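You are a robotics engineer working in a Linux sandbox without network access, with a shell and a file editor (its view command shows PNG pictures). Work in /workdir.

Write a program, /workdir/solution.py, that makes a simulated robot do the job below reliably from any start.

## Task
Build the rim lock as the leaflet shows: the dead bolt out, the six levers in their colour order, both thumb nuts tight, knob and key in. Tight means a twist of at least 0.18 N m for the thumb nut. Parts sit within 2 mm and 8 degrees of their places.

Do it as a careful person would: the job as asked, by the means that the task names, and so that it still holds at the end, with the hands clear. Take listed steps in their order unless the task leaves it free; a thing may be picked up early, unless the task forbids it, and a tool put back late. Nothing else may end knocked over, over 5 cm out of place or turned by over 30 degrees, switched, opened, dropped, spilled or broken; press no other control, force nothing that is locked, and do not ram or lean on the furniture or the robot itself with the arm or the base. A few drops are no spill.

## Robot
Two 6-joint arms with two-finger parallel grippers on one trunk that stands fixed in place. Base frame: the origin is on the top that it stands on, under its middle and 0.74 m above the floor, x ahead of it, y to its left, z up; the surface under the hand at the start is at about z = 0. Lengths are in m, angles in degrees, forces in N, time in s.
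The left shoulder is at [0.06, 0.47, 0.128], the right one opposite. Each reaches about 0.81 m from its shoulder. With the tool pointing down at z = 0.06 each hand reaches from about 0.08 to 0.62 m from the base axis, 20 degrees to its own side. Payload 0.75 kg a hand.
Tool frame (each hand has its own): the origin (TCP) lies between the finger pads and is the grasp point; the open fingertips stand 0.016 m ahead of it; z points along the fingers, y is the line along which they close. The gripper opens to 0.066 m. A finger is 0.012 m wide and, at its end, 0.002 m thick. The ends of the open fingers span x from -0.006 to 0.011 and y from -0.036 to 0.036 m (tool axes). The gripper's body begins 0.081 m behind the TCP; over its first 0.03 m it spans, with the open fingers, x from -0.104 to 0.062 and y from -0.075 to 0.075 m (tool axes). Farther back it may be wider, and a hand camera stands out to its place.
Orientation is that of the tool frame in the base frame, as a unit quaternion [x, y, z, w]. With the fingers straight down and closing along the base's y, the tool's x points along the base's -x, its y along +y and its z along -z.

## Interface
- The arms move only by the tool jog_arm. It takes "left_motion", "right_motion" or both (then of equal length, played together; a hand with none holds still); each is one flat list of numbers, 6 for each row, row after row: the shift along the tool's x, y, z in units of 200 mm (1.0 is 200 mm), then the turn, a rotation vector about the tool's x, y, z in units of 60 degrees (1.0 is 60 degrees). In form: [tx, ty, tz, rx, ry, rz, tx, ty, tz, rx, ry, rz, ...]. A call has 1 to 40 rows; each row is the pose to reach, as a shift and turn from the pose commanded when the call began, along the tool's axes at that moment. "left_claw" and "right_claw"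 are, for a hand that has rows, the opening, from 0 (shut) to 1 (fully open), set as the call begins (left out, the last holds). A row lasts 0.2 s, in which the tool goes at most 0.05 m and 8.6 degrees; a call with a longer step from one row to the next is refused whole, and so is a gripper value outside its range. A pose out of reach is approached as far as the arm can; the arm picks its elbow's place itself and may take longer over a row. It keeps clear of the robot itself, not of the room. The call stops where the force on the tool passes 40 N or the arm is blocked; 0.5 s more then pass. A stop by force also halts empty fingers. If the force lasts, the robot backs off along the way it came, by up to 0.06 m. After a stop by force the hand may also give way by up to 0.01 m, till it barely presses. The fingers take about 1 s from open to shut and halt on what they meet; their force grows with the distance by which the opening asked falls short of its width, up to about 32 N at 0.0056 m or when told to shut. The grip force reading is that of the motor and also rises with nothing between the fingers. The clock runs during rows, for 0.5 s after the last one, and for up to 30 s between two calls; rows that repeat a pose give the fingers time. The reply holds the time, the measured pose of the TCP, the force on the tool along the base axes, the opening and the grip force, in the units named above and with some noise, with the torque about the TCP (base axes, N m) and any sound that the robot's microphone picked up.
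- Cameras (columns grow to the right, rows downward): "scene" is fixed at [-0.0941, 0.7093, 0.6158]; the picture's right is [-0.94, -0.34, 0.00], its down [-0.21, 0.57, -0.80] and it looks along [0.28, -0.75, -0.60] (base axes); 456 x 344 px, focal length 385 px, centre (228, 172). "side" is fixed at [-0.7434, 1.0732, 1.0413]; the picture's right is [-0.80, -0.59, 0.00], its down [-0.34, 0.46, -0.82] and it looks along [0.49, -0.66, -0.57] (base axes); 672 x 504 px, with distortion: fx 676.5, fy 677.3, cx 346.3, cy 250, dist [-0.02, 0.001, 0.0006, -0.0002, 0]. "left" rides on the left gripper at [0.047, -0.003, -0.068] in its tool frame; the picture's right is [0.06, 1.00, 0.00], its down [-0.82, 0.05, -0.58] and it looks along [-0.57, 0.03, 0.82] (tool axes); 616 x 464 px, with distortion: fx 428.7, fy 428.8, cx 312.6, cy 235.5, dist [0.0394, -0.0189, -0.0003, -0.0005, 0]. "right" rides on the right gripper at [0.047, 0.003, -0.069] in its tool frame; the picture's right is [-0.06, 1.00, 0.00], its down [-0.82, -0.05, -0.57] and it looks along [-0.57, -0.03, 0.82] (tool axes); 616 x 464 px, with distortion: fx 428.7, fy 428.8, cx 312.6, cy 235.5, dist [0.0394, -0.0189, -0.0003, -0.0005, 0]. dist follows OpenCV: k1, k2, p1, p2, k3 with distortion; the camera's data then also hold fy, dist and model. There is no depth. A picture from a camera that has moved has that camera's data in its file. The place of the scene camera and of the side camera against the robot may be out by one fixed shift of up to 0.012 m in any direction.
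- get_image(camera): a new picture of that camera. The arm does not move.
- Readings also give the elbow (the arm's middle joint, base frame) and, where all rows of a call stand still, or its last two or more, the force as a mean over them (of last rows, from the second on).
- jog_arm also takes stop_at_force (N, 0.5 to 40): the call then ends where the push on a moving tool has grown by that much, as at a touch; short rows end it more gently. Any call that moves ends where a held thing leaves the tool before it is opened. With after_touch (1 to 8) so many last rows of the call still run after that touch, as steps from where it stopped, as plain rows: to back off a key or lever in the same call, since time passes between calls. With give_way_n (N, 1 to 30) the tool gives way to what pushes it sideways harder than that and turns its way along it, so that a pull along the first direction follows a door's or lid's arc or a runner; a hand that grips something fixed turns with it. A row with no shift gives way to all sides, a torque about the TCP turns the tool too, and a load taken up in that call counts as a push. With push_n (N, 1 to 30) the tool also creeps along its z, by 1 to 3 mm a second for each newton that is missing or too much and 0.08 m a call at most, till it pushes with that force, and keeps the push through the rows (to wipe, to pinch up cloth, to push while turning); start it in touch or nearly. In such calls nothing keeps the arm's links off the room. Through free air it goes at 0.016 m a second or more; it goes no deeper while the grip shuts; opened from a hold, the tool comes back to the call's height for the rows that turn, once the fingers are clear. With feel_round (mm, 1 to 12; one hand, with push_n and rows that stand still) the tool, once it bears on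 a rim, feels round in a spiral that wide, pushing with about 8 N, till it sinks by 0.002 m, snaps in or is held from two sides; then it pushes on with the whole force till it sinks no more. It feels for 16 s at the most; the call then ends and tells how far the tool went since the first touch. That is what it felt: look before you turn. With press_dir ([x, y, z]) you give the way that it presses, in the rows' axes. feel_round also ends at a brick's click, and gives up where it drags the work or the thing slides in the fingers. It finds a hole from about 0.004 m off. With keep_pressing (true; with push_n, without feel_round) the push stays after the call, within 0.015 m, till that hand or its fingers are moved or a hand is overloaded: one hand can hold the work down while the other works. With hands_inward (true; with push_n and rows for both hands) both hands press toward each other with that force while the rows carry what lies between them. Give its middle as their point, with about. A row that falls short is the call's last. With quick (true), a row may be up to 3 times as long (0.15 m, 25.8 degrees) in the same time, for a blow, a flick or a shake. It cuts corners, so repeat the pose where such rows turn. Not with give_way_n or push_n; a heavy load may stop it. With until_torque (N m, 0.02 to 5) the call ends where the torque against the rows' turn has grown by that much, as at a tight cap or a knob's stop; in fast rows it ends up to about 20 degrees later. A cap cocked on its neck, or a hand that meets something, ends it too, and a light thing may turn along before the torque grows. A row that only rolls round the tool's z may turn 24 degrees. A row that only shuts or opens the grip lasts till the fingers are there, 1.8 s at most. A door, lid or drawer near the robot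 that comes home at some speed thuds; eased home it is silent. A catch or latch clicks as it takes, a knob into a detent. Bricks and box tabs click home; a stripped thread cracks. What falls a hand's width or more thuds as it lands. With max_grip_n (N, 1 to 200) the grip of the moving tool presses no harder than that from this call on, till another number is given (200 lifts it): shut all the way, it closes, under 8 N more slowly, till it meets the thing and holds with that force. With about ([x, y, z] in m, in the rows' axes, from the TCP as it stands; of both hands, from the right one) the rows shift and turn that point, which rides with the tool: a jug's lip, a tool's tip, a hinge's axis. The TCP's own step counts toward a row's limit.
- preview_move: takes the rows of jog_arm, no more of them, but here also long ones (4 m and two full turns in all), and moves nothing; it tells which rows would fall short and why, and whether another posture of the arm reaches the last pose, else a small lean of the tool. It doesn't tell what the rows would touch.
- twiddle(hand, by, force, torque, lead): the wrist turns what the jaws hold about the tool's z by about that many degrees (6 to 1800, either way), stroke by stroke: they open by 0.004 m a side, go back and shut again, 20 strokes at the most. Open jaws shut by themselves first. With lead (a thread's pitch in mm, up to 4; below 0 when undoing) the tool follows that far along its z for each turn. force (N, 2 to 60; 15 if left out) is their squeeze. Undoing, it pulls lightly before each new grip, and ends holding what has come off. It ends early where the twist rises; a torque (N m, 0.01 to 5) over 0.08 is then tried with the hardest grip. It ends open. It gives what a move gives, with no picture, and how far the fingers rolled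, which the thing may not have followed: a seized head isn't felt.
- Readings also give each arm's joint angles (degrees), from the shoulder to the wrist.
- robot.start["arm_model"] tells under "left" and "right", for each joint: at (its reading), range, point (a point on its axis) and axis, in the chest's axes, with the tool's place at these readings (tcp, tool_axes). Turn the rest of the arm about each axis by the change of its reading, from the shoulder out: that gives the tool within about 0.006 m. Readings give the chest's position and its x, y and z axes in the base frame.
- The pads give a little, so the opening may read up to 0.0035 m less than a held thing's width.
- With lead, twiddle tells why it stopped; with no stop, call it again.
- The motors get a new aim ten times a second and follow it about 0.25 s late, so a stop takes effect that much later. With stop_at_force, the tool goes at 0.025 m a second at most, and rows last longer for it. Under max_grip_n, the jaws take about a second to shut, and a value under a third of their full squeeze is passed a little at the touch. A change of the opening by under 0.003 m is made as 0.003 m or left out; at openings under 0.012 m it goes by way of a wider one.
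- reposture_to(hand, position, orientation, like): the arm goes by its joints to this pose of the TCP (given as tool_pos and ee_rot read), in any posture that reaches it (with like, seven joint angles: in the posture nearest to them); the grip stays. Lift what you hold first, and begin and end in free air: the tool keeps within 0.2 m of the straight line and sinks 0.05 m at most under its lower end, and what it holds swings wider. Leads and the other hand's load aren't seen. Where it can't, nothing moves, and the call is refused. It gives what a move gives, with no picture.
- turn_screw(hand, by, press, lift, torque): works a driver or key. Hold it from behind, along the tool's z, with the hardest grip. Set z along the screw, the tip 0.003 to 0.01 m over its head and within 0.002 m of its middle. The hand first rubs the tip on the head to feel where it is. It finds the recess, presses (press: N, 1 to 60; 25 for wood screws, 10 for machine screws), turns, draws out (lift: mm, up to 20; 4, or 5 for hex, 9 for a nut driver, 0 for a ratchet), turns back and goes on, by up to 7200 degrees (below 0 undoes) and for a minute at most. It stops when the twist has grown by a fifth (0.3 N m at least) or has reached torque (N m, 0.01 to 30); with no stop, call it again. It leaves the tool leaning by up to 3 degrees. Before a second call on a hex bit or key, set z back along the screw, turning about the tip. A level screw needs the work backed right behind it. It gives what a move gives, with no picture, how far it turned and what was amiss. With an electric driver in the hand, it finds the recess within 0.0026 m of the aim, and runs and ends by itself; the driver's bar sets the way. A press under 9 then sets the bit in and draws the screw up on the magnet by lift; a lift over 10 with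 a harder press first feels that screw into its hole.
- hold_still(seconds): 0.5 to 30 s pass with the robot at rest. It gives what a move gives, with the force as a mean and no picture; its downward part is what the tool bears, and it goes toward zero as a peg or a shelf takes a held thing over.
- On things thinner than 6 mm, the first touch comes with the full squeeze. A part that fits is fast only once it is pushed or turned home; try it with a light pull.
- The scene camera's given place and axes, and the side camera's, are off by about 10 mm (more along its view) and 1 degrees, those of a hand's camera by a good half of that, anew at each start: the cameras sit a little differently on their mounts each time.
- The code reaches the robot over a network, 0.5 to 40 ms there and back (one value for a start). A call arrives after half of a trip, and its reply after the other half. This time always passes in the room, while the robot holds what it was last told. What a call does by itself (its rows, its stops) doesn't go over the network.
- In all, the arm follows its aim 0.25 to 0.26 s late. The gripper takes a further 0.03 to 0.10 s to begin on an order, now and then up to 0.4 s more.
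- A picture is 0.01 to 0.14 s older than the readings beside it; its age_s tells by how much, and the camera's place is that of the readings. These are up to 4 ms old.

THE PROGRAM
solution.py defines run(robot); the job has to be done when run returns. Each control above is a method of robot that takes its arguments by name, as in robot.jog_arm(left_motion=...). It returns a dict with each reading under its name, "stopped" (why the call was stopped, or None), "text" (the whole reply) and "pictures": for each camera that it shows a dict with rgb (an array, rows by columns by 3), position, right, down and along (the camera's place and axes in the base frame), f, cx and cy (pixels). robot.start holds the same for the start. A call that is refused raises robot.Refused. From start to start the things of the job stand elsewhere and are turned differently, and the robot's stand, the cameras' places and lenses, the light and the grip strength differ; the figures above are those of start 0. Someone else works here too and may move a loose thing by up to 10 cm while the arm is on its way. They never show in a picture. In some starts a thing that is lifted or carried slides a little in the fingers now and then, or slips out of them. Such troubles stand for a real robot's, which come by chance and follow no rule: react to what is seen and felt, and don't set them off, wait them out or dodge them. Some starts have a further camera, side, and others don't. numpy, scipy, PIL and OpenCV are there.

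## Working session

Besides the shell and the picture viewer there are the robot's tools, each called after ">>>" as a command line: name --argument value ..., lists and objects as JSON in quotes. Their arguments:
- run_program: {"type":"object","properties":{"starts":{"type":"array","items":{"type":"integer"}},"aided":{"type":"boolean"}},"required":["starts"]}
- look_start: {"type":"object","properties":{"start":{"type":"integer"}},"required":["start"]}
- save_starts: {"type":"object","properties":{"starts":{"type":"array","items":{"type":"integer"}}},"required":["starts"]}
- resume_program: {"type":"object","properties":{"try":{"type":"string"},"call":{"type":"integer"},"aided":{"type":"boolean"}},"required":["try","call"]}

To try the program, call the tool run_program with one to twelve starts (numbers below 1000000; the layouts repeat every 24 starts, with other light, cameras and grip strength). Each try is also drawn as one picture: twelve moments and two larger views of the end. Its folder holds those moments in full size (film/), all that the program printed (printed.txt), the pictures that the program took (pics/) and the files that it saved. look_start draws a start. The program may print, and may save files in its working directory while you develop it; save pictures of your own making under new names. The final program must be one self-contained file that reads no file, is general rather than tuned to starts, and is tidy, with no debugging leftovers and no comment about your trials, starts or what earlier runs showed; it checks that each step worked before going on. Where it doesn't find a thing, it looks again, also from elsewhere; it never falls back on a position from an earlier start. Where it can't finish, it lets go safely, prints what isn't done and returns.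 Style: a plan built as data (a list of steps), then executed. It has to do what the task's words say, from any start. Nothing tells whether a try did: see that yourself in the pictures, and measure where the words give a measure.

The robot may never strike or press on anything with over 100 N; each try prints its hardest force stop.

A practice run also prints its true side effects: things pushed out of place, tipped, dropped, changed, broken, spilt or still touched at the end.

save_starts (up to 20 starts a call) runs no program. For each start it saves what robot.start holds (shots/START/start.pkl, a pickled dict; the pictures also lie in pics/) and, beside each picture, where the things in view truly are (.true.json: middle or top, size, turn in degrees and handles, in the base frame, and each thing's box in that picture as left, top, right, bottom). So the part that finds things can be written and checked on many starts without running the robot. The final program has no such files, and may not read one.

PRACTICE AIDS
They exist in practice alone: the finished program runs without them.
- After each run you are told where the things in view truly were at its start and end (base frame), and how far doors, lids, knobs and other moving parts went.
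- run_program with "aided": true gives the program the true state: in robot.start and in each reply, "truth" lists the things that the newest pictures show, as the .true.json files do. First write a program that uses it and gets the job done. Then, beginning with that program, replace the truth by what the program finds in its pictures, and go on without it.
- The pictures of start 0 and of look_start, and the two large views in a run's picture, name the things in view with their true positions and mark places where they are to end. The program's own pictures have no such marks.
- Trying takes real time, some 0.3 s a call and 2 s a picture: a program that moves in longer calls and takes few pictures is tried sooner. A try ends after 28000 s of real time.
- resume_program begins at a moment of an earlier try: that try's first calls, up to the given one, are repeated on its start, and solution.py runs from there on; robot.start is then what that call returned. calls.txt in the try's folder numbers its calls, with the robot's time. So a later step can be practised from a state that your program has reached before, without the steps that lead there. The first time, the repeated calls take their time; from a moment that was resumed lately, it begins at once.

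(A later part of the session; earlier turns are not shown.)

```bash
cd /workdir && cat src/50_arm* src/52_view* src/55_calib* src/30_kin*
```

```text
# ---------------------------------------------------------------- arms

class Snag(Exception):
    """Something went wrong that another go may mend."""


class Lost(Exception):
    """Something went wrong that no further go will mend."""


FULL_OPENING = 66.0
JOINT_SCATTER = 0.15  # of the place where a joint comes to rest
STICKY = np.array([1, 1, 1, 0, 0, 1], bool)  # joints whose friction holds them while others move
JOINT_SETS = [np.flatnonzero((a, b, c, 1, 1, d)) for a, b, c, d in itertools.product((0, 1), repeat=4)]


class Arm:
    """Drives one arm in a closed loop on its readings.  Its poses are true ones, as far as they are calibrated."""

    def __init__(self, rig, side):
        self.rig, self.side = rig, side
        self.offsets = np.zeros(15)  # shift of the shoulder, zeros of the joints, step from the tool to the hand
        self.fix = np.eye(4)  # what the last picture adds to that
        # A joint stands while its aim leads it by less than a dead band: the band's middle and half width.
        self.band = np.array([(0, 0.27), (-1.0, 0.72), (-0.45, 0.42), (0, 0.1), (0, 0.15), (0, 0.4)])
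        self.band_cov = np.array([spread(*s) for s in ((.1, .1), (.5, .2), (.3, .12), (.05, .03), (.1, .05), (.1, .1))])
        self.q = self.aim = self.width = self.force = self.twist = None
        self.camera = self.camera_cov = None  # the camera in the hand, as its pictures of the fingers have it
        self.held = self.in_hand = self.hold_width = None
        self.gripping = False
        self.caution = 3

    def read(self, reply):
        q = np.array(reply[self.side + "_joint angles"])[[0, 1, 3, 4, 5, 6]] * JOINT_SIGN[self.side]
        tool = pose(Rotation.from_quat(reply[self.side + "_ee_rot"]).as_matrix(),
                    np.array(reply[self.side + "_tool_pos"]) * 1000)
        frames, weights = links(self.side, q), np.repeat([1 / 0.1, 1 / 0.06], 3)
        rates = joint_rates(frames, frames[-1]) * weights[:, None]
        miss = to_step(inv(frames[-1]) @ tool) * weights
        self.q = q + np.linalg.solve(rates.T @ rates + np.eye(6) / 0.03 ** 2, rates.T @ miss)
        self.width = reply[self.side + "_grip_width"] * 1000
        self.force = np.array(reply[self.side + "_contact_force"])
        self.twist = -tool[:3, 2] @ reply[self.side + "_wrist_torque"]

    def chain(self, q):
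        """The true frames of the links and of the hand, for a reading."""
        frames = [at(*self.offsets[:3]) @ f for f in links(self.side, q + self.offsets[3:9])]
        return frames[:6] + [frames[6] @ from_step(self.offsets[9:])]

    @property
    def hand(self):
        return self.fix @ self.chain(self.q)[-1]

    def joints_for(self, hand):
        tool = at(*-self.offsets[:3]) @ inv(self.fix) @ hand @ inv(from_step(self.offsets[9:]))
        q = joint_angles(self.side, tool)
        return None if q is None else q - self.offsets[3:9]

    def room_at(self, q):
        """Roughly how many degrees or millimetres a posture is from the limits of the joints and of the robot's body."""
        return -np.inf if q is None else min(joint_room(q), base_room(self.side, q) - self.caution)

    def take_aim(self):
        """Makes the robot's own aim a known one, with the arm staying where it is."""
        self.aim = self.q + self.band[:, 0]
        tool = tool_pose(self.side, self.aim)
        self.rig.call("reposture_to", hand=self.side, position=(tool[:3, 3] / 1000).tolist(),
                      orientation=Rotation.from_matrix(tool[:3, :3]).as_quat().tolist())
        self.doubt_sag(0.15)

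    def play(self, aims, opening=None, **options):
        """Sends aims for the joints, one row each."""
        back = inv(tool_pose(self.side, self.aim))
        rows = [to_step(back @ tool_pose(self.side, aim)) / np.repeat([200, 60], 3) for aim in aims]
        options[self.side + "_motion"] = np.ravel(rows).tolist()
        if opening is not None:
            options[self.side + "_claw"] = float(np.clip(opening / FULL_OPENING, 0, 1))
            self.gripping = opening == 0
        reply = self.rig.call("jog_arm", **options)
        self.aim = aims[-1]
        if reply["stopped"]:
            self.take_aim()
            if "until_torque" in options and "torque" in reply["stopped"]:
                return False
            raise Snag("the arm was stopped: " + str(reply["stopped"]))
        if "out of reach" in reply["text"]:
            self.caution += 6 * ("body" in reply["text"])
            self.take_aim()
            raise Snag("the arm could not follow its way")
        return True

    def roll(self, angle, stride, **options):
        """Turns the last joint to an angle in rows of a given stride; tells whether no torque ended that."""
        aims = np.linspace(self.aim, np.r_[self.aim[:5], angle], int(abs(angle - self.aim[5]) / stride) + 2)[1:]
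        aims = np.vstack([aims, aims[-1:]])
        return all(self.play(aims[k:k + 40], **options) for k in range(0, len(aims), 40))

    def check_arrival(self):
        if np.abs(self.aim - self.band[:, 0] - self.q).max() > 4:
            self.take_aim()
            raise Snag("the arm fell short of its aim")

    def doubt_sag(self, amount):
        self.band_cov[:, 0, 0] += (amount * np.array([0.3, 1, 0.7, 0.2, 0.5, 0.2])) ** 2

    def ways(self, change):
        return np.where(STICKY, np.sign(change), np.clip(change / 0.5, -1, 1))

    def aim_for(self, q, change):
        return q + self.band[:, 0] + self.ways(change) * self.band[:, 1]

    def learn_band(self, change, moved):
        """Takes in how far the aim leads each joint that went freely, or that should have gone and did not."""
        self.doubt_sag(0.03 + 0.01 * np.abs(moved[1:3]).sum())
        for j, way in enumerate(self.ways(change)):
            h = np.array([1, way])
            surprise = self.aim[j] - self.q[j] - h @ self.band[j]
            if not STICKY[j] or moved[j] * way > 0.08 or surprise * way > 0:
                gain = self.band_cov[j] @ h / (h @ self.band_cov[j] @ h + JOINT_SCATTER ** 2)
                self.band[j] += gain * np.clip(surprise, -0.8, 0.8)
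                self.band_cov[j] -= np.outer(gain, h @ self.band_cov[j])

    def follow(self, path, pace=1.0, free=True, taut=False, **options):
        """Moves through joint postures; if taut, the joints first take up their slack, so that they start together."""
        aims, before, last = [self.aim], self.q, self.q
        for q in path:
            change = np.where(np.abs(q - last) > 0.05, q - last, 0)
            if taut and q is path[0]:
                aims.append(self.aim_for(last, change))
            begin, end, last = aims[-1], self.aim_for(q, change), q
            coarse = [tool_pose(self.side, a) for a in np.linspace(begin, end, 7)]
            steps = np.array([to_step(inv(a) @ b) for a, b in zip(coarse, coarse[1:])])
            rows = 6 * np.linalg.norm(steps.reshape(-1, 2, 3), axis=2).max(axis=0) / (45, 8) / pace
            aims += list(np.linspace(begin, end, int(np.ceil(rows.max() + 1e-6)) + 1)[1:])
        if len(aims) == 2 and np.abs(aims[1] - aims[0]).max() < 0.4:
            # the motors ignore so small a change, so slacken the shoulder's aim on the way
            aims.insert(1, aims[1] + [0, -0.4 if change[1] >= 0 else 0.4, 0, 0, 0, 0])
        aims += [aims[-1]] * (1 if len(aims) < 5 else 2)
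        for k in range(1, len(aims), 20):
            self.play(aims[k:k + 20], **options)
        if free:
            self.learn_band(change, self.q - before)

    def glide(self, goal, pace=0.25, **options):
        """Moves the hand along a straight line."""
        path = [self.joints_for(hand) for hand in line(self.hand, goal)]
        if min(map(joint_room, path)) < 0:
            raise Snag("a straight move leads out of reach")
        self.follow(path, pace, taut=True, **options)

    def work_fingers(self, opening):
        """Opens or shuts the fingers while no joint is on the point of moving."""
        rest = self.q + self.band[:, 0]
        self.play([rest] * 3)
        self.play([rest] * 5, opening)

    def stir(self, tip, reach):
        """Wriggles a frame on the hand with the wrist, by up to reach in x, y and heading, while the arm bears on."""
        frames = self.chain(self.q)
        rates = joint_rates(frames, frames[-1] @ tip)[[0, 1, 5], 3:]
        turns = np.linspace(0, 1, 17)[1:]
        moves = np.sin(np.pi * turns) ** 0.7 * np.array([np.cos(17 * turns), np.sin(17 * turns), np.sin(11 * turns)])
        wrist = np.linalg.lstsq(rates, moves * np.array(reach)[:, None], rcond=0.02)[0].T
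        self.play([self.aim + np.r_[0, 0, 0, offset] for offset in wrist] + [self.aim])

    def miss(self, goal, tip):
        """The step that is left for a frame on the hand, in the goal's axes."""
        return -to_step(inv(goal) @ self.hand @ tip)

    def posture_near(self, goal, tip, allowed):
        """A posture that takes a frame on the hand to a goal close by, with few joints: each adds its scatter."""
        frames = self.chain(self.q)
        rates = joint_rates(frames, frames[-1] @ tip) / np.array(allowed)[:, None]
        miss, options = self.miss(goal, tip) / allowed, []
        for chosen in JOINT_SETS:
            a, q = rates[:, chosen], self.q.copy()
            step = np.linalg.solve(a.T @ a + 0.05 * np.eye(len(chosen)), a.T @ miss)
            q[chosen] += step
            options.append((np.sum((a @ step - miss) ** 2) + np.sum((a * JOINT_SCATTER) ** 2), q))
        return min(options, key=lambda option: option[0])[1]

    def nudge(self, goal, tip, allowed, **options):
        self.follow([self.posture_near(goal, tip, allowed)], pace=0.15, **options)

    def settle(self, goal, tip, allowed, goes=8):
        """Nudges until the frame on the hand is as near the goal as allowed; tells whether it is."""
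        for _ in range(goes):
            if np.all(np.abs(self.miss(goal, tip)) <= allowed):
                return True
            self.nudge(goal, tip, allowed)
        return bool(np.all(np.abs(self.miss(goal, tip)) <= allowed))


# ---------------------------------------------------------------- views

class View(Picture):
    """A picture from a hand's camera, with the posture in which it was taken."""

    def __init__(self, shot, arm):
        super().__init__(shot)
        self.arm, self.q, self.fix, self.width = arm, arm.q, arm.fix, round(arm.width, 1)

    @property
    def camera(self):
        return self.fix @ self.arm.chain(self.q)[-1] @ self.arm.camera

    def blockers(self, things, margin=-0.1):
        """The fingers and the things, as far as they are in this picture."""
        found, back = [(fingers_bulk(self.width), inv(self.arm.camera), 1.5)], inv(self.camera)
        for thing in things:
            pixels = self.project(apply(back @ thing.place, thing.shape.hull))
            if np.all(pixels.max(axis=0) > 0) and np.all(pixels.min(axis=0) < self.size):
                found.append((thing.shape, back @ thing.place, margin))
        return found

    def ground(self, pixels, height=0.0):
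        """Where the rays through the pixels meet a level plane."""
        camera = self.camera
        rays = self.rays(pixels) @ camera[:3, :3].T
        return camera[:3, 3] + rays * ((height - camera[2, 3]) / np.minimum(rays[..., 2:], -0.05))

    def locate(self, shape, guess, cov, blockers):
        """The best fit of a shape near a guessed place in the room; its place is given in the camera."""
        prior = inv(self.camera) @ guess
        doubt = np.sqrt(cov.diagonal()[:3].max()) * self.focal[0] / max(np.linalg.norm(prior[:3, 3]), 60)
        starts = [prior]
        if doubt > 2:
            starts += [place for _, place in self.slide(shape, prior, 2 * int(min(1.5 * doubt, 30)), blockers, 3)]
        fits = [self.fit(shape, start, cov, blockers, 6 if doubt < 12 else 12, prior) for start in starts]

        def merit(fit):
            away = to_step(inv(prior) @ fit.place)
            return fit.score - 0.002 * away @ np.linalg.solve(cov, away)
        return max(fits, key=merit)

    def observe(self, shape, guess, cov, blockers):
        """The place of a shape and its covariance once this picture is taken in, and the fit behind them."""
        fit = self.locate(shape, guess, cov, blockers)
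        eye = inv(fit.place)[:3, 3] - shape.hull.mean(axis=0)
        # a slight error in a shape's size makes a large one in its distance
        ray = np.r_[eye, 0, 0, 0] * shape.vague / np.linalg.norm(np.ptp(shape.hull, axis=0))
        damping = np.linalg.inv(np.eye(6) + fit.info @ np.outer(ray, ray))
        pull = fit.pull + fit.info @ to_step(inv(guess) @ self.camera @ fit.place)
        cov = np.linalg.inv(np.linalg.inv(cov) + damping @ fit.info)
        return guess @ from_step(cov @ damping @ pull), cov, fit

    def shows(self, shape, place, blockers):
        """How much of the near side of a shape at this place is in sight."""
        place = inv(self.camera) @ place
        if np.linalg.norm(place[:3, 3]) > SIGHT:
            return 0.0
        index, along = shape.seen_from(inv(place)[:3, 3], most=120)
        return self.clear(apply(place, shape.points(index, along)), blockers).sum() / max(len(index), 1)

    def tint(self, points):
        """Redness, blueness and brightness, as logarithms, of what shows within the outline of points in the room."""
        outline = cv2.convexHull(self.project(apply(inv(self.camera), points)).clip(-1e4, 1e4).astype(np.int32))
        mask = cv2.fillConvexPoly(np.zeros(self.rgb.shape[:2], np.uint8), outline, 1) > 0
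        r, g, b = np.log(self.rgb[mask] + 6).T if mask.any() else np.zeros((3, 1))
        return np.median([r - g, b - g, g], axis=1)

    def spots(self, things, supports):
        """Where edges that no known thing explains run in several directions, as (strength, pixel)."""
        pixels = np.stack(np.meshgrid(*(np.arange(1.5, n, 4) for n in self.size)), axis=-1)
        seen = apply(inv(self.camera), self.ground(pixels, 3.0)).reshape(-1, 3)
        free = self.clear(seen, self.blockers([t for t in things if t not in supports], 2.5))
        free = (free & (np.linalg.norm(seen, axis=1) < SIGHT)).reshape(pixels.shape[:2]).astype(np.uint8)
        free = cv2.resize(cv2.erode(free, None), self.size, interpolation=cv2.INTER_NEAREST)
        for thing in supports:
            for ends in apply(inv(self.camera) @ thing.place, thing.shape.edges[:, :2]):
                if ends[:, 2].min() > 20:
                    cv2.line(free, *self.project(ends).astype(int).tolist(), 0, 6)
        xx, xy, yy = (np.sum(self.slopes[i] * self.slopes[j], axis=2) for i, j in ((0, 0), (0, 1), (1, 1)))
        tensor = np.dstack([xx, xy, yy]) * (free / (xx + yy + (6 * self.faint) ** 2))[..., None]
        found = []
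        for sigma in (7, 18):
            xx, xy, yy = cv2.split(cv2.GaussianBlur(tensor, (0, 0), sigma))
            lesser = sigma * (xx + yy - np.hypot(xx - yy, 2 * xy))
            peaks = np.argwhere((lesser > 0.7) & (lesser >= cv2.dilate(lesser, np.ones((3 * sigma,) * 2))))
            found += [(lesser[y, x], np.array([x, y], float)) for y, x in peaks]
        found.sort(key=lambda spot: -spot[0])
        return [spot for k, spot in enumerate(found) if all(np.linalg.norm(spot[1] - other) > 18 for _, other in found[:k])]

    def share(self, shape, fit):
        """How much of the shape's near side this picture shows."""
        return fit.count / max(len(shape.seen_from(inv(fit.place)[:3, 3])[0]), 1)

    def hunt(self, shape, places, reach, cell, cov, things, tries=4):
        """The best fit of a shape that lies like one of the places, anywhere within reach of them."""
        centre = np.mean([apply(place, shape.hull).mean(axis=0) for place in places], axis=0)
        size = np.linalg.norm(np.ptp(shape.hull, axis=0)) / 2
        chart, blockers = Chart([self], centre, reach + 1.2 * size, cell, things), self.blockers(things)
        matches = chart.sweep(shape, places, reach, keep=1)[:tries]
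        pixels = 3 * cell * self.focal[0] / np.linalg.norm(centre - chart.eye)
        fits = [self.fit(shape, inv(self.camera) @ place, cov, blockers, max(6, 2 * pixels)) for _, place in matches]
        return max(fits, key=lambda fit: fit.score * min(1, self.share(shape, fit) / 0.6))


# ---------------------------------------------------------------- calibration

ARM_SPREAD = np.array([0.3, 0.3, 1.0, 1.0, 1.0, 1.0, 3.0, 3.0, 3.0, 0.7, 0.4, 0.6, 0.3, 0.3, 0.3])
ARM_SLACK = spread(0.3, 0.3, 0.3, 0.08, 0.08, 0.08)  # what the arm's model leaves unexplained, in the hand's axes


def with_slack(info, thing_in_hand):
    """What a fit says about the arm's model, given that the model is not exact."""
    a = carry(inv(thing_in_hand))
    return info @ np.linalg.inv(np.eye(6) + a @ ARM_SLACK @ a.T @ info)


def calibrate(arms, fixtures, sightings):
    """Fits the arms' offsets and the places of the fixtures, which stand level, to all sightings of them."""
    column = {arm: 15 * k for k, arm in enumerate(arms)}
    column.update({thing: 15 * len(arms) + 3 * k for k, thing in enumerate(fixtures)})
    stiff = np.r_[np.tile(ARM_SPREAD ** -2, len(arms)), np.full(3 * len(fixtures), 1e-5)]
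    for _ in range(8):
        normal = np.diag(stiff)
        pull = -stiff * np.r_[np.ravel([arm.offsets for arm in arms]), np.zeros(3 * len(fixtures))]
        for arm, q, thing, in_hand, info in sightings:
            frames, back = arm.chain(q), inv(thing.place)
            miss = to_step(back @ frames[-1] @ in_hand)
            rates = np.zeros((6, len(stiff)))
            rates[:, column[arm]:column[arm] + 15] = np.c_[carry(back)[:, :3], joint_rates(frames, thing.place),
                                                           carry(back @ frames[-1])]
            rates[[0, 1, 5], column[thing] + np.arange(3)] = -1
            weighed = rates.T @ info / np.sqrt(1 + miss @ info @ miss / 15)
            normal, pull = normal + weighed @ rates, pull - weighed @ miss
        step = np.linalg.solve(normal, pull)
        for arm in arms:
            arm.offsets = arm.offsets + step[column[arm]:column[arm] + 15]
        for thing in fixtures:
            x, y, angle = step[column[thing]:column[thing] + 3]
            thing.place = thing.place @ at(x, y, 0) @ rz(angle)
        if np.abs(step).max() < 0.03:
            break


# ---------------------------------------------------------------- arm geometry

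SHOULDER = {"left": (60, 470, 128), "right": (60, -470, 128)}
JOINT_SIGN = {"left": np.array([-1, 1, 1, -1, 1, -1]), "right": np.ones(6)}
JOINT_LOW = np.array([-175, -104, 2, -175, -105, -175])
JOINT_HIGH = np.array([175, 70, 178, 175, 126, 175])
ELBOW_OFFSET, UPPER_ARM, FOREARM, HAND = 59.5, 300.0, 300.0, 199.7
HAND_CORE = [*itertools.product((-21, 0, 21), (-54, -27, 0, 27, 54), (-45, -75)), (0, 28, 12), (0, -28, 12)]
DOWN = ry(180)


def links(side, q):
    """The frame behind each joint, and last the tool's."""
    frames = [at(*SHOULDER[side]) @ rz(q[0])]
    for step in (ry(q[1]), at(ELBOW_OFFSET, 0, UPPER_ARM) @ ry(q[2]), at(0, 0, FOREARM) @ rz(q[3]),
                 ry(q[4]), rz(q[5]), at(0, 0, HAND)):
        frames.append(frames[-1] @ step)
    return frames


def tool_pose(side, q):
    return links(side, q)[-1]


def joint_angles(side, tool):
    """Joint angles for a tool pose, with the elbow up and the wrist bent down; None when out of reach."""
    wrist = tool[:3, 3] - HAND * tool[:3, 2] - SHOULDER[side]
    upper = np.hypot(ELBOW_OFFSET, UPPER_ARM)
    cosine = (wrist @ wrist - upper ** 2 - FOREARM ** 2) / (2 * upper * FOREARM)
    if abs(cosine) > 1:
        return None
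    bend, offset = np.arccos(cosine), np.arctan2(ELBOW_OFFSET, UPPER_ARM)
    rise = np.arctan2(np.hypot(*wrist[:2]), wrist[2]) - np.arctan2(FOREARM * np.sin(bend), upper + FOREARM * cosine)
    q = np.degrees([np.arctan2(wrist[1], wrist[0]), rise - offset, bend + offset])
    w = (rz(q[0]) @ ry(q[1] + q[2]))[:3, :3].T @ tool[:3, :3]
    return np.r_[q, np.degrees([np.arctan2(w[1, 2], w[0, 2]), np.arccos(np.clip(w[2, 2], -1, 1)),
                                np.arctan2(w[2, 1], -w[2, 0])])]


def joint_room(q):
    return -np.inf if q is None else min((q - JOINT_LOW).min(), (JOINT_HIGH - q).min())


def base_room(side, q):
    """How far the hand stays outside the dome round the arm's base that the robot keeps it out of."""
    points = apply(tool_pose(side, q), HAND_CORE) - (*SHOULDER[side][:2], 44)
    return np.linalg.norm(np.maximum(points, (-np.inf, -np.inf, 0)), axis=1).min() - 124.5


def joint_rates(frames, place):
    """The step of a thing that rides on the tool, in its own axes, for a degree of each joint."""
    back = inv(place)
    return np.array([carry(back @ f)[:, 3 + axis] for f, axis in zip(frames, (2, 1, 1, 2, 1, 2))]).T
```

```bash
cd /workdir && cat src/40_models* src/10_shape*
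```

```text
# ---------------------------------------------------------------- the robot's shapes

@functools.lru_cache(maxsize=None)
def fingers_shape(width):
    shape = Shape()
    for sign in (1, -1):
        def side(points):
            return (np.array(points, float) + [0, width / 2, 0]) * [1, sign, 1]
        root = [(16.38, 4.49, -25), (16.78, 19.81, -25), (-16.09, 19.81, -25), (-16.09, 3.94, -25)]
        tip = [(8.55, 0, 16.42), (8.55, 1.51, 16.49), (-1.36, 1.51, 16.3), (-1.36, -0.11, 16.3)]
        finger = Shape().loft(side([root, tip])[:, ::sign], solid=False)
        finger.edges = finger.edges[finger.edges[:, :2, 2].max(axis=1) > -25]
        shape.add(finger.mark(side([(6.83, 4.2, -25), (2.25, 1.78, -1.1), (-6.32, 4.13, -25)]), (0, -sign, 0)))
    return shape


@functools.lru_cache(maxsize=None)
def fingers_bulk(width, cuts=(0, 61)):
    """Both fingers and their carriages; each finger is cut in pieces at these distances from its tip."""
    shape = Shape()
    for sign in (1, -1):
        rings = [[(x, y, FINGER_TIP - s) for x in (-1.4 - 0.36 * s, 8.6 + 0.2 * s) for y in (0.1 * s, 1.5 + 0.446 * s)]
                 for s in cuts]
        pieces = [a + b for a, b in zip(rings, rings[1:])] + [list(itertools.product((-26, 26), (5, 33), (-30, -81)))]
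        shape.corners += [(np.array(piece) + [0, width / 2, 0]) * [1, sign, 1] for piece in pieces]
    return shape


@functools.lru_cache(maxsize=None)
def hand_bulk(width):
    """The fingers as they are, and the rail, the two cameras and the wrist with a margin."""
    shape = Shape().add(fingers_bulk(width, (0, 4, 9, 16, 26, 40, 61)))
    shape.bulk(-40, 40, -80, 80, -118, -76).bulk(30, 68, -16, 16, -96, -64).bulk(-46, 46, -46, 46, -230, -112)
    shape.corners.append(np.array([(x, y, z) for x, z in ((-112, -88), (-122, -115), (-70, -145), (-35, -140), (-35, -105))
                                   for y in (-32, 32)], float))
    return shape


def stand_bulk():
    """The table top, the robot's leaning pole and the bases of its arms."""
    shape = Shape().bulk(-900, 900, -900, 900, -50, 0).rod(0, 0, 55, 0, 38).rod(0, 0, 48, 38, 102)
    shape.loft([np.c_[circle(x, 0, 25, 8), np.full(8, z)] for x, z in ((0, 90), (-190, 700))])
    for x, y, _ in SHOULDER.values():
        shape.rod(x, y, 102, 0, 10).rod(x, y, 66, 0, 78).rod(x, y, 54, 78, 200).bulk(x - 210, x, y - 50, y + 50, 0, 62)
    return shape


# ---------------------------------------------------------------- the shapes of the lock and its boards

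def jig_shape():
    """The plate and the brackets between which the case lies with a little play, in the case's axes."""
    s = Shape().prism(rectangle(-92.1, 92.1, -58.1, 58.1, 2), -32, PLATE)
    for a, b in itertools.product((-1, 1), repeat=2):
        s.prism(circle(82 * a, 47 * b, 4.33, 6, 30), PLATE, -22.3, solid=False)
        end = 40 if a == b == 1 else 30
        bracket = np.array([(69.1, 53.1), (45.9, 53.1), (45.9, 46.3), (62.3, 46.3), (62.3, end), (69.1, end)])
        s.prism((bracket * [a, b])[::a * b], PLATE, -16.6, solid=False)
    return s


def case_shape():
    """The case, with the origin in the middle of the top of its walls."""
    s, plate, floor = Shape(), PLATE, FLOOR
    inside = [(62, -17.4), (58.9, -17.4), (58.9, -42.9), (-58.9, -42.9), (-58.9, 42.9), (58.9, 42.9), (58.9, 38.4)]
    s.prism(np.vstack([[(62, 38.4)], rectangle(-62.05, 62.05, -46.05, 46.05, 2.5), inside]), floor, 0, solid=False)
    for x0, x1, y0, y1 in ((-61, 61, 43, 46), (-61, 61, -46, -43), (-62, -59, -43, 43), (59, 62, -43, -17.5),
                           (59, 62, 38.5, 43)):
        s.bulk(x0, x1, y0, y1, plate, 0)
    s.bulk(-61, 62, -45, 45, plate, floor).box(58.9, 62.05, 5.4, 17.65, floor, 0)
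    s.mark([(62, -17.4, floor), (62, 5.4, floor)]).mark([(62, 17.65, floor), (62, 38.4, floor)])
    s.mark(np.c_[circle(*FOLLOWER_HOLE, 6.43)[[*range(24), 0]], np.full(25, floor)])
    for stud in STUDS:
        s.rod(*stud, 5.07, floor, 0).lathe(*stud, [(2.22, 0), (2.22, 11), (1.6, 12)])
    s.rod(*PIVOT, 1.75, floor, 0).rod(*KEY_PIN, 1.57, floor, -4.1).box(-51.15, -47.5, 20.9, 35.1, floor, -3.5)
    cradle = [(-7.8, floor), (7.8, floor), (7.8, -9.2), (5, -9.2), (5, -14.9), (-5, -14.9), (-5, -9.2), (-7.8, -9.2)]
    for x in (-19.5, -43.05):
        s.prism(np.array(cradle), x - 2.4, x + 2.4, place=at(0, 28, 0) @ rz(90) @ rx(90), solid=False)
        s.bulk(x - 2.4, x + 2.4, 20.2, 35.8, floor, -14.9)
    return s


def dead_bolt_shape():
    plate = np.array([(22.3, 11), (-59.75, 11), (-59.75, -11), (-16.55, -11), (-14.8, -6.1), (-7.9, -6.1), (-6.3, -11),
                      (22.3, -11)])
    s = Shape().prism(plate, 0, 3, solid=False).bulk(-59.7, 22.3, -6, 11, 0, 3)
    s.edges = s.edges[s.edges[:, :2, 0].min(axis=1) < 22]
    s.prism(rectangle(-52.95, -34.55, -3.1, 3.1, 2), 0, 3, hole=True).box(22.3, 59.75, -10.7, 10.7, 0, 17.5)
    return s.lathe(STUMP, 0, [(2.1, 3), (2.1, 20.55), (1.2, 21.55)])


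def lever_shape():
    """A lever without its belly and gate, which differ from one to the next."""
    nose, top = rectangle(0, 57.9, -12, 12, 2.5), LEVER_THICKNESS
    tail = [(6, 12), (-6.5, 8.5), (-8, 6.7), (-8, -6.7), (-6.5, -8.5), (6, -12), (20.9, -12), (42, -12)]
    s = Shape().prism(np.vstack([nose[:5], tail, nose[15:]]), 0, top, solid=False).rod(0, 0, 3.27, 0, top, hole=True)
    s.edges = s.edges[(s.edges[:, :2, 0].min(axis=1) < 20) | (s.edges[:, :2, 0].max(axis=1) > 43)]
    s.bulk(6, 57, -11.9, 11.9, 0, top).bulk(-7, 6, -8.4, 8.4, 0, top)
    lines = [[(7, -12), (7, 12)], [(20.9, -12), (20.9, -7.45), (29.9, -7.45), (29.9, 12)]]
    lines += [[(a, 3.8), (b, 3.8), (b, -3.8), (a, -3.8)] for a, b in ((38.5, 33.2), (45.5, 50.6))]
    for line in lines:
        s.mark([(x, y, top) for x, y in line])
    return s


def ring_shape(outer, inner, z0, z1):
    return Shape().rod(0, 0, outer, z0, z1).rod(0, 0, inner, z0, z1, hole=True)


def latch_shape():
    frame = np.array([(-44.7, 0), (27, 0), (27, 17.5), (9.1, 17.5), (9.1, 6), (-38.95, 6), (-38.95, 16.8), (-44.7, 16.8)])
    s = Shape().prism(frame, -13, 13, place=rx(90), solid=False).box(-38.95, 3, -8.9, 8.9, 0, 6, hole=True)
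    s.bulk(-44.7, -39, -13, 13, 0, 16.8).bulk(9.1, 27, -13, 13, 0, 17.5).bulk(3, 9.1, -13, 13, 0, 6)
    s.bulk(-39, 3, 8.9, 13, 0, 6).bulk(-39, 3, -13, -8.9, 0, 6)
    return s.prism(np.array([(27, 0), (44.7, 0), (44.7, 1.7), (31.5, 17.8), (27, 17.8)]), -10, 10, place=rx(90))


def follower_shape():
    s = Shape().rod(0, 0, 8.25, 0, 21.8).rod(0, 0, 6.1, -2.4, 0).box(-3.7, 3.7, -3.7, 3.7, -2.4, 21.8, hole=True)
    return s.box(-15.55, -4.3, -7.05, 7.05, 0, 9)


def cover_shape():
    top = COVER_THICKNESS
    arc = circle(-1.95, -30.1, 3.92, 18, -60)[:16]
    s = Shape().prism(rectangle(-62, 62, -46.2, 46.2, 3.5), top - 0.05, top, solid=False).bulk(-61, 61, -45, 45, 0, top)
    for hole in (np.vstack([arc, [(-3.85, -42.65), (-0.05, -42.65)]]), *(circle(*stud, 2.7) for stud in STUDS)):
        s.mark(np.c_[np.vstack([hole, hole[:1]]), np.full(len(hole) + 1, top)])
    s.lathe(*FOLLOWER_HOLE, [(14, top), (14, 14), (13, 15)])
    return s.lathe(*FOLLOWER_HOLE, [(5, 14), (6.27, 15)], hole=True)


def nut_shape():
    return Shape().rod(0, 0, 12.45, 3.5, 12.25).rod(0, 0, 6.9, 0, 3.5).rod(0, 0, 2.87, 0, 12.25, hole=True)


def key_shape():
    upright = rz(90) @ rx(90)
    s = Shape().rod(0, 0, 3.38, 0, 38.6).box(-1.5, 1.5, -11.6, -2, 0.3, 8.9)
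    s.prism(rectangle(-13.9, 13.9, 38.6, 60.4, 8.95), -2.05, 2.05, place=upright)
    return s.rod(0, 52.5, 3.4, -2.05, 2.05, hole=True, place=upright)


def knob_shape():
    s = Shape().lathe(0, 0, [(18.7, 50.7), (19.9, 54.3), (19.9, 61.65), (17, 65.7), (8, 67.5)])
    return s.box(-3.34, 3.34, -3.34, 3.34, 0, 34.8).lathe(0, 0, [(8.8, 34.8), (7.1, 50.7)])


def spring_shape():
    return Shape(vague=1.0).rod(0, 0, 4.4, -15, 15, place=ry(90))


def board_shape(length, width):
    """A board on the table, with the origin in the middle of its top."""
    return Shape().box(-length / 2, length / 2, -width / 2, width / 2, -BOARD_HEIGHT, 0)


def parts_board_shape():
    s = board_shape(219, 199.3).add(ring_shape(10.9, 5.25, 0, 36.3), at(-70.2, 62, 0))
    s.add(ring_shape(9.75, 6.6, 0, 4.4), at(73.9, 0, 0))
    for x, y in itertools.product((60, 82), (-62.4, -49.6)):
        s.box(x - 2, x + 2, y - 1.5, y + 1.5, 0, 4.4)
    return s


def strip_shape():
    s = board_shape(190, 60)
    for x in (-60, 0, 60):
        s.rod(x, 0, 2, 0, 4)
    return s


def leaflet_shape(height=297):
    """The leaflet on its easel, with the origin in the middle of its lower edge."""
    face = rx(60)
    corners = apply(face, [(-210, height, 0), (-210, 0, 0), (210, 0, 0), (210, height, 0)])
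    s = Shape().mark(corners, face[:3, 2])
    s.corners.append(np.vstack([corners, [(-210, 200, 0), (210, 200, 0)]]))
    return s


FINGER_TIP, PAD_MIDDLE = 16.4, 3.6  # in the hand's z and x
CASE_HEIGHT, FLOOR, PLATE, BOARD_HEIGHT = 33.5, -22.45, -26.65, 12.0
PIVOT, KEY_PIN, FOLLOWER_HOLE, STUDS = (-34, -6), (-2.05, -29.6), (8, 28), ((47, -33), (-48, -33))
STUMP, LEVER_THICKNESS, COVER_THICKNESS = -1.85, 2.5, 2.5


# ---------------------------------------------------------------- edge models

def circle(x, y, radius, n=24, start=0):
    a = np.radians(start) + np.arange(n) * 2 * np.pi / n
    return np.c_[x + radius * np.cos(a), y + radius * np.sin(a)]


def rectangle(x0, x1, y0, y1, radius=0):
    if not radius:
        return np.array([(x1, y1), (x0, y1), (x0, y0), (x1, y0)], float)
    centres = rectangle(x0 + radius, x1 - radius, y0 + radius, y1 - radius)
    return np.vstack([circle(*c, radius, 16, 90 * k)[:5] for k, c in enumerate(centres)])


class Shape:
    """The edges of a rigid thing, and convex solids that stand for its bulk."""

    def __init__(self, vague=0.12):
        self.vague = vague  # how far its size may be from what pictures show
        self.edges = np.zeros((0, 5, 3))  # two ends, the normals of two faces, (is sharp, 0, 0)
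        self.corners = []
        self._solids = self._samples = self._packed = None

    def loft(self, rings, hole=False, solid=True, place=np.eye(4)):
        """A skin over counter-clockwise rings of equally many points, from the bottom up."""
        rings = apply(place, rings)
        ahead = np.roll(rings, -1, axis=1)
        side = unit(np.cross(ahead[1:] - rings[:-1], rings[1:] - ahead[:-1])) * (-1 if hole else 1)
        cap = np.broadcast_to(place[:3, 2], side[:1].shape)
        faces = np.concatenate([-cap, side, cap])
        for a, b, m, n in ((rings, ahead, faces[:-1], faces[1:]),
                           (rings[:-1], rings[1:], side, np.roll(side, 1, axis=1))):
            sharp = (np.sum(m * n, axis=-1, keepdims=True) < 0.85) * np.array([1., 0, 0])
            self.edges = np.vstack([self.edges, np.stack([a, b, m, n, sharp], axis=2).reshape(-1, 5, 3)])
        if solid and not hole:
            self.corners.append(rings.reshape(-1, 3))
        return self

    def prism(self, outline, z0, z1, **how):
        return self.loft([np.c_[outline, np.full(len(outline), z)] for z in (z0, z1)], **how)

    def box(self, x0, x1, y0, y1, z0, z1, **how):
        return self.prism(rectangle(x0, x1, y0, y1), z0, z1, **how)

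    def lathe(self, x, y, profile, **how):
        return self.loft([np.c_[circle(x, y, r), np.full(24, z)] for r, z in profile], **how)

    def rod(self, x, y, radius, z0, z1, **how):
        return self.lathe(x, y, [(radius, z0), (radius, z1)], **how)

    def mark(self, points, normal=(0, 0, 1)):
        """An open line drawn on a face."""
        rows = [[a, b, normal, normal, (1, 0, 0)] for a, b in zip(points, points[1:])]
        self.edges = np.vstack([self.edges, np.array(rows, float)])
        return self

    def bulk(self, x0, x1, y0, y1, z0, z1):
        self.corners.append(np.array(list(itertools.product((x0, x1), (y0, y1), (z0, z1))), float))
        return self

    def add(self, other, place=np.eye(4), edges=True):
        if edges:
            moved = other.edges.copy()
            moved[:, :2] = apply(place, moved[:, :2])
            moved[:, 2:4] = moved[:, 2:4] @ place[:3, :3].T
            self.edges = np.vstack([self.edges, moved])
        self.corners += [apply(place, c) for c in other.corners]
        return self

    @property
    def solids(self):
        if self._solids is None:
            self._solids = [np.unique(ConvexHull(c).equations.round(5), axis=0) for c in self.corners]
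        return self._solids

    @property
    def hull(self):
        return np.vstack(self.corners)

    def separations(self, other, place):
        """How far each solid of another shape, at this place, lies outside the best face of each of these."""
        for shape in (self, other):
            if shape._packed is None:
                shape._packed = [(np.vstack(rows), np.cumsum([0] + [len(r) for r in rows[:-1]]))
                                 for rows in (shape.solids, shape.corners)]
        (planes, solids), (corners, others) = self._packed[0], other._packed[1]
        outside = planes[:, :3] @ apply(place, corners).T + planes[:, 3:]
        return np.maximum.reduceat(np.minimum.reduceat(outside, others, axis=1), solids, axis=0)

    def gap(self, other, place):
        """A lower bound for the distance to another shape that has this place in this one's axes."""
        return np.maximum(self.separations(other, place), other.separations(self, inv(place)).T).min()

    @property
    def samples(self):
        """Points about a millimetre apart on the edges: the edge of each, and how far along it."""
        if self._samples is None:
            length = np.linalg.norm(self.edges[:, 1] - self.edges[:, 0], axis=1)
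            counts = np.ceil(length / np.clip(length / 30, 1.0, 4.0)).astype(int) * (length > 0.05)
            index = np.repeat(np.arange(len(counts)), counts)
            self._samples = index, np.concatenate([(np.arange(n) + 0.5) / max(n, 1) for n in counts])
        return self._samples

    def points(self, index, along):
        return self.edges[index, 0] + along[:, None] * (self.edges[index, 1] - self.edges[index, 0])

    def seen_from(self, eye, most=2000):
        """The edge samples that face the eye and that the thing's own bulk leaves in sight."""
        index, along = self.samples
        points, edges = self.points(index, along), self.edges[index]
        toward = unit(eye - points)
        facing = np.einsum("nkj,nj->nk", edges[:, 2:4], toward)
        keep = np.where(edges[:, 4, 0] > 0, facing.max(axis=1) > 0.06, facing[:, 0] * facing[:, 1] < 0)
        keep = np.flatnonzero(keep & (np.abs(np.sum(unit(edges[:, 1] - edges[:, 0]) * toward, axis=1)) < 0.98))
        keep = keep[np.linspace(0, len(keep) - 1, min(len(keep), most)).astype(int)]
        keep = keep[~self.hides(eye, points[keep])]
        return index[keep], along[keep]

    def hides(self, eye, points, margin=-0.12):
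        """Which of the points the bulk, grown by the margin, hides from the eye."""
        hidden = np.zeros(len(points), bool)
        for planes in self.solids:
            a = planes[:, :3] @ eye + planes[:, 3] - margin
            b = points @ planes[:, :3].T + planes[:, 3] - margin
            near = ~((a > 0) & (b > 0)).any(axis=1)
            b = b[near]
            t = a / np.where(a == b, 1e-9, a - b)
            enter = np.where((a > 0) & (b <= 0), t, 0).max(axis=1)
            leave = np.where((a <= 0) & (b > 0), t, 1).min(axis=1)
            hidden[near] |= enter < leave
        return hidden
```

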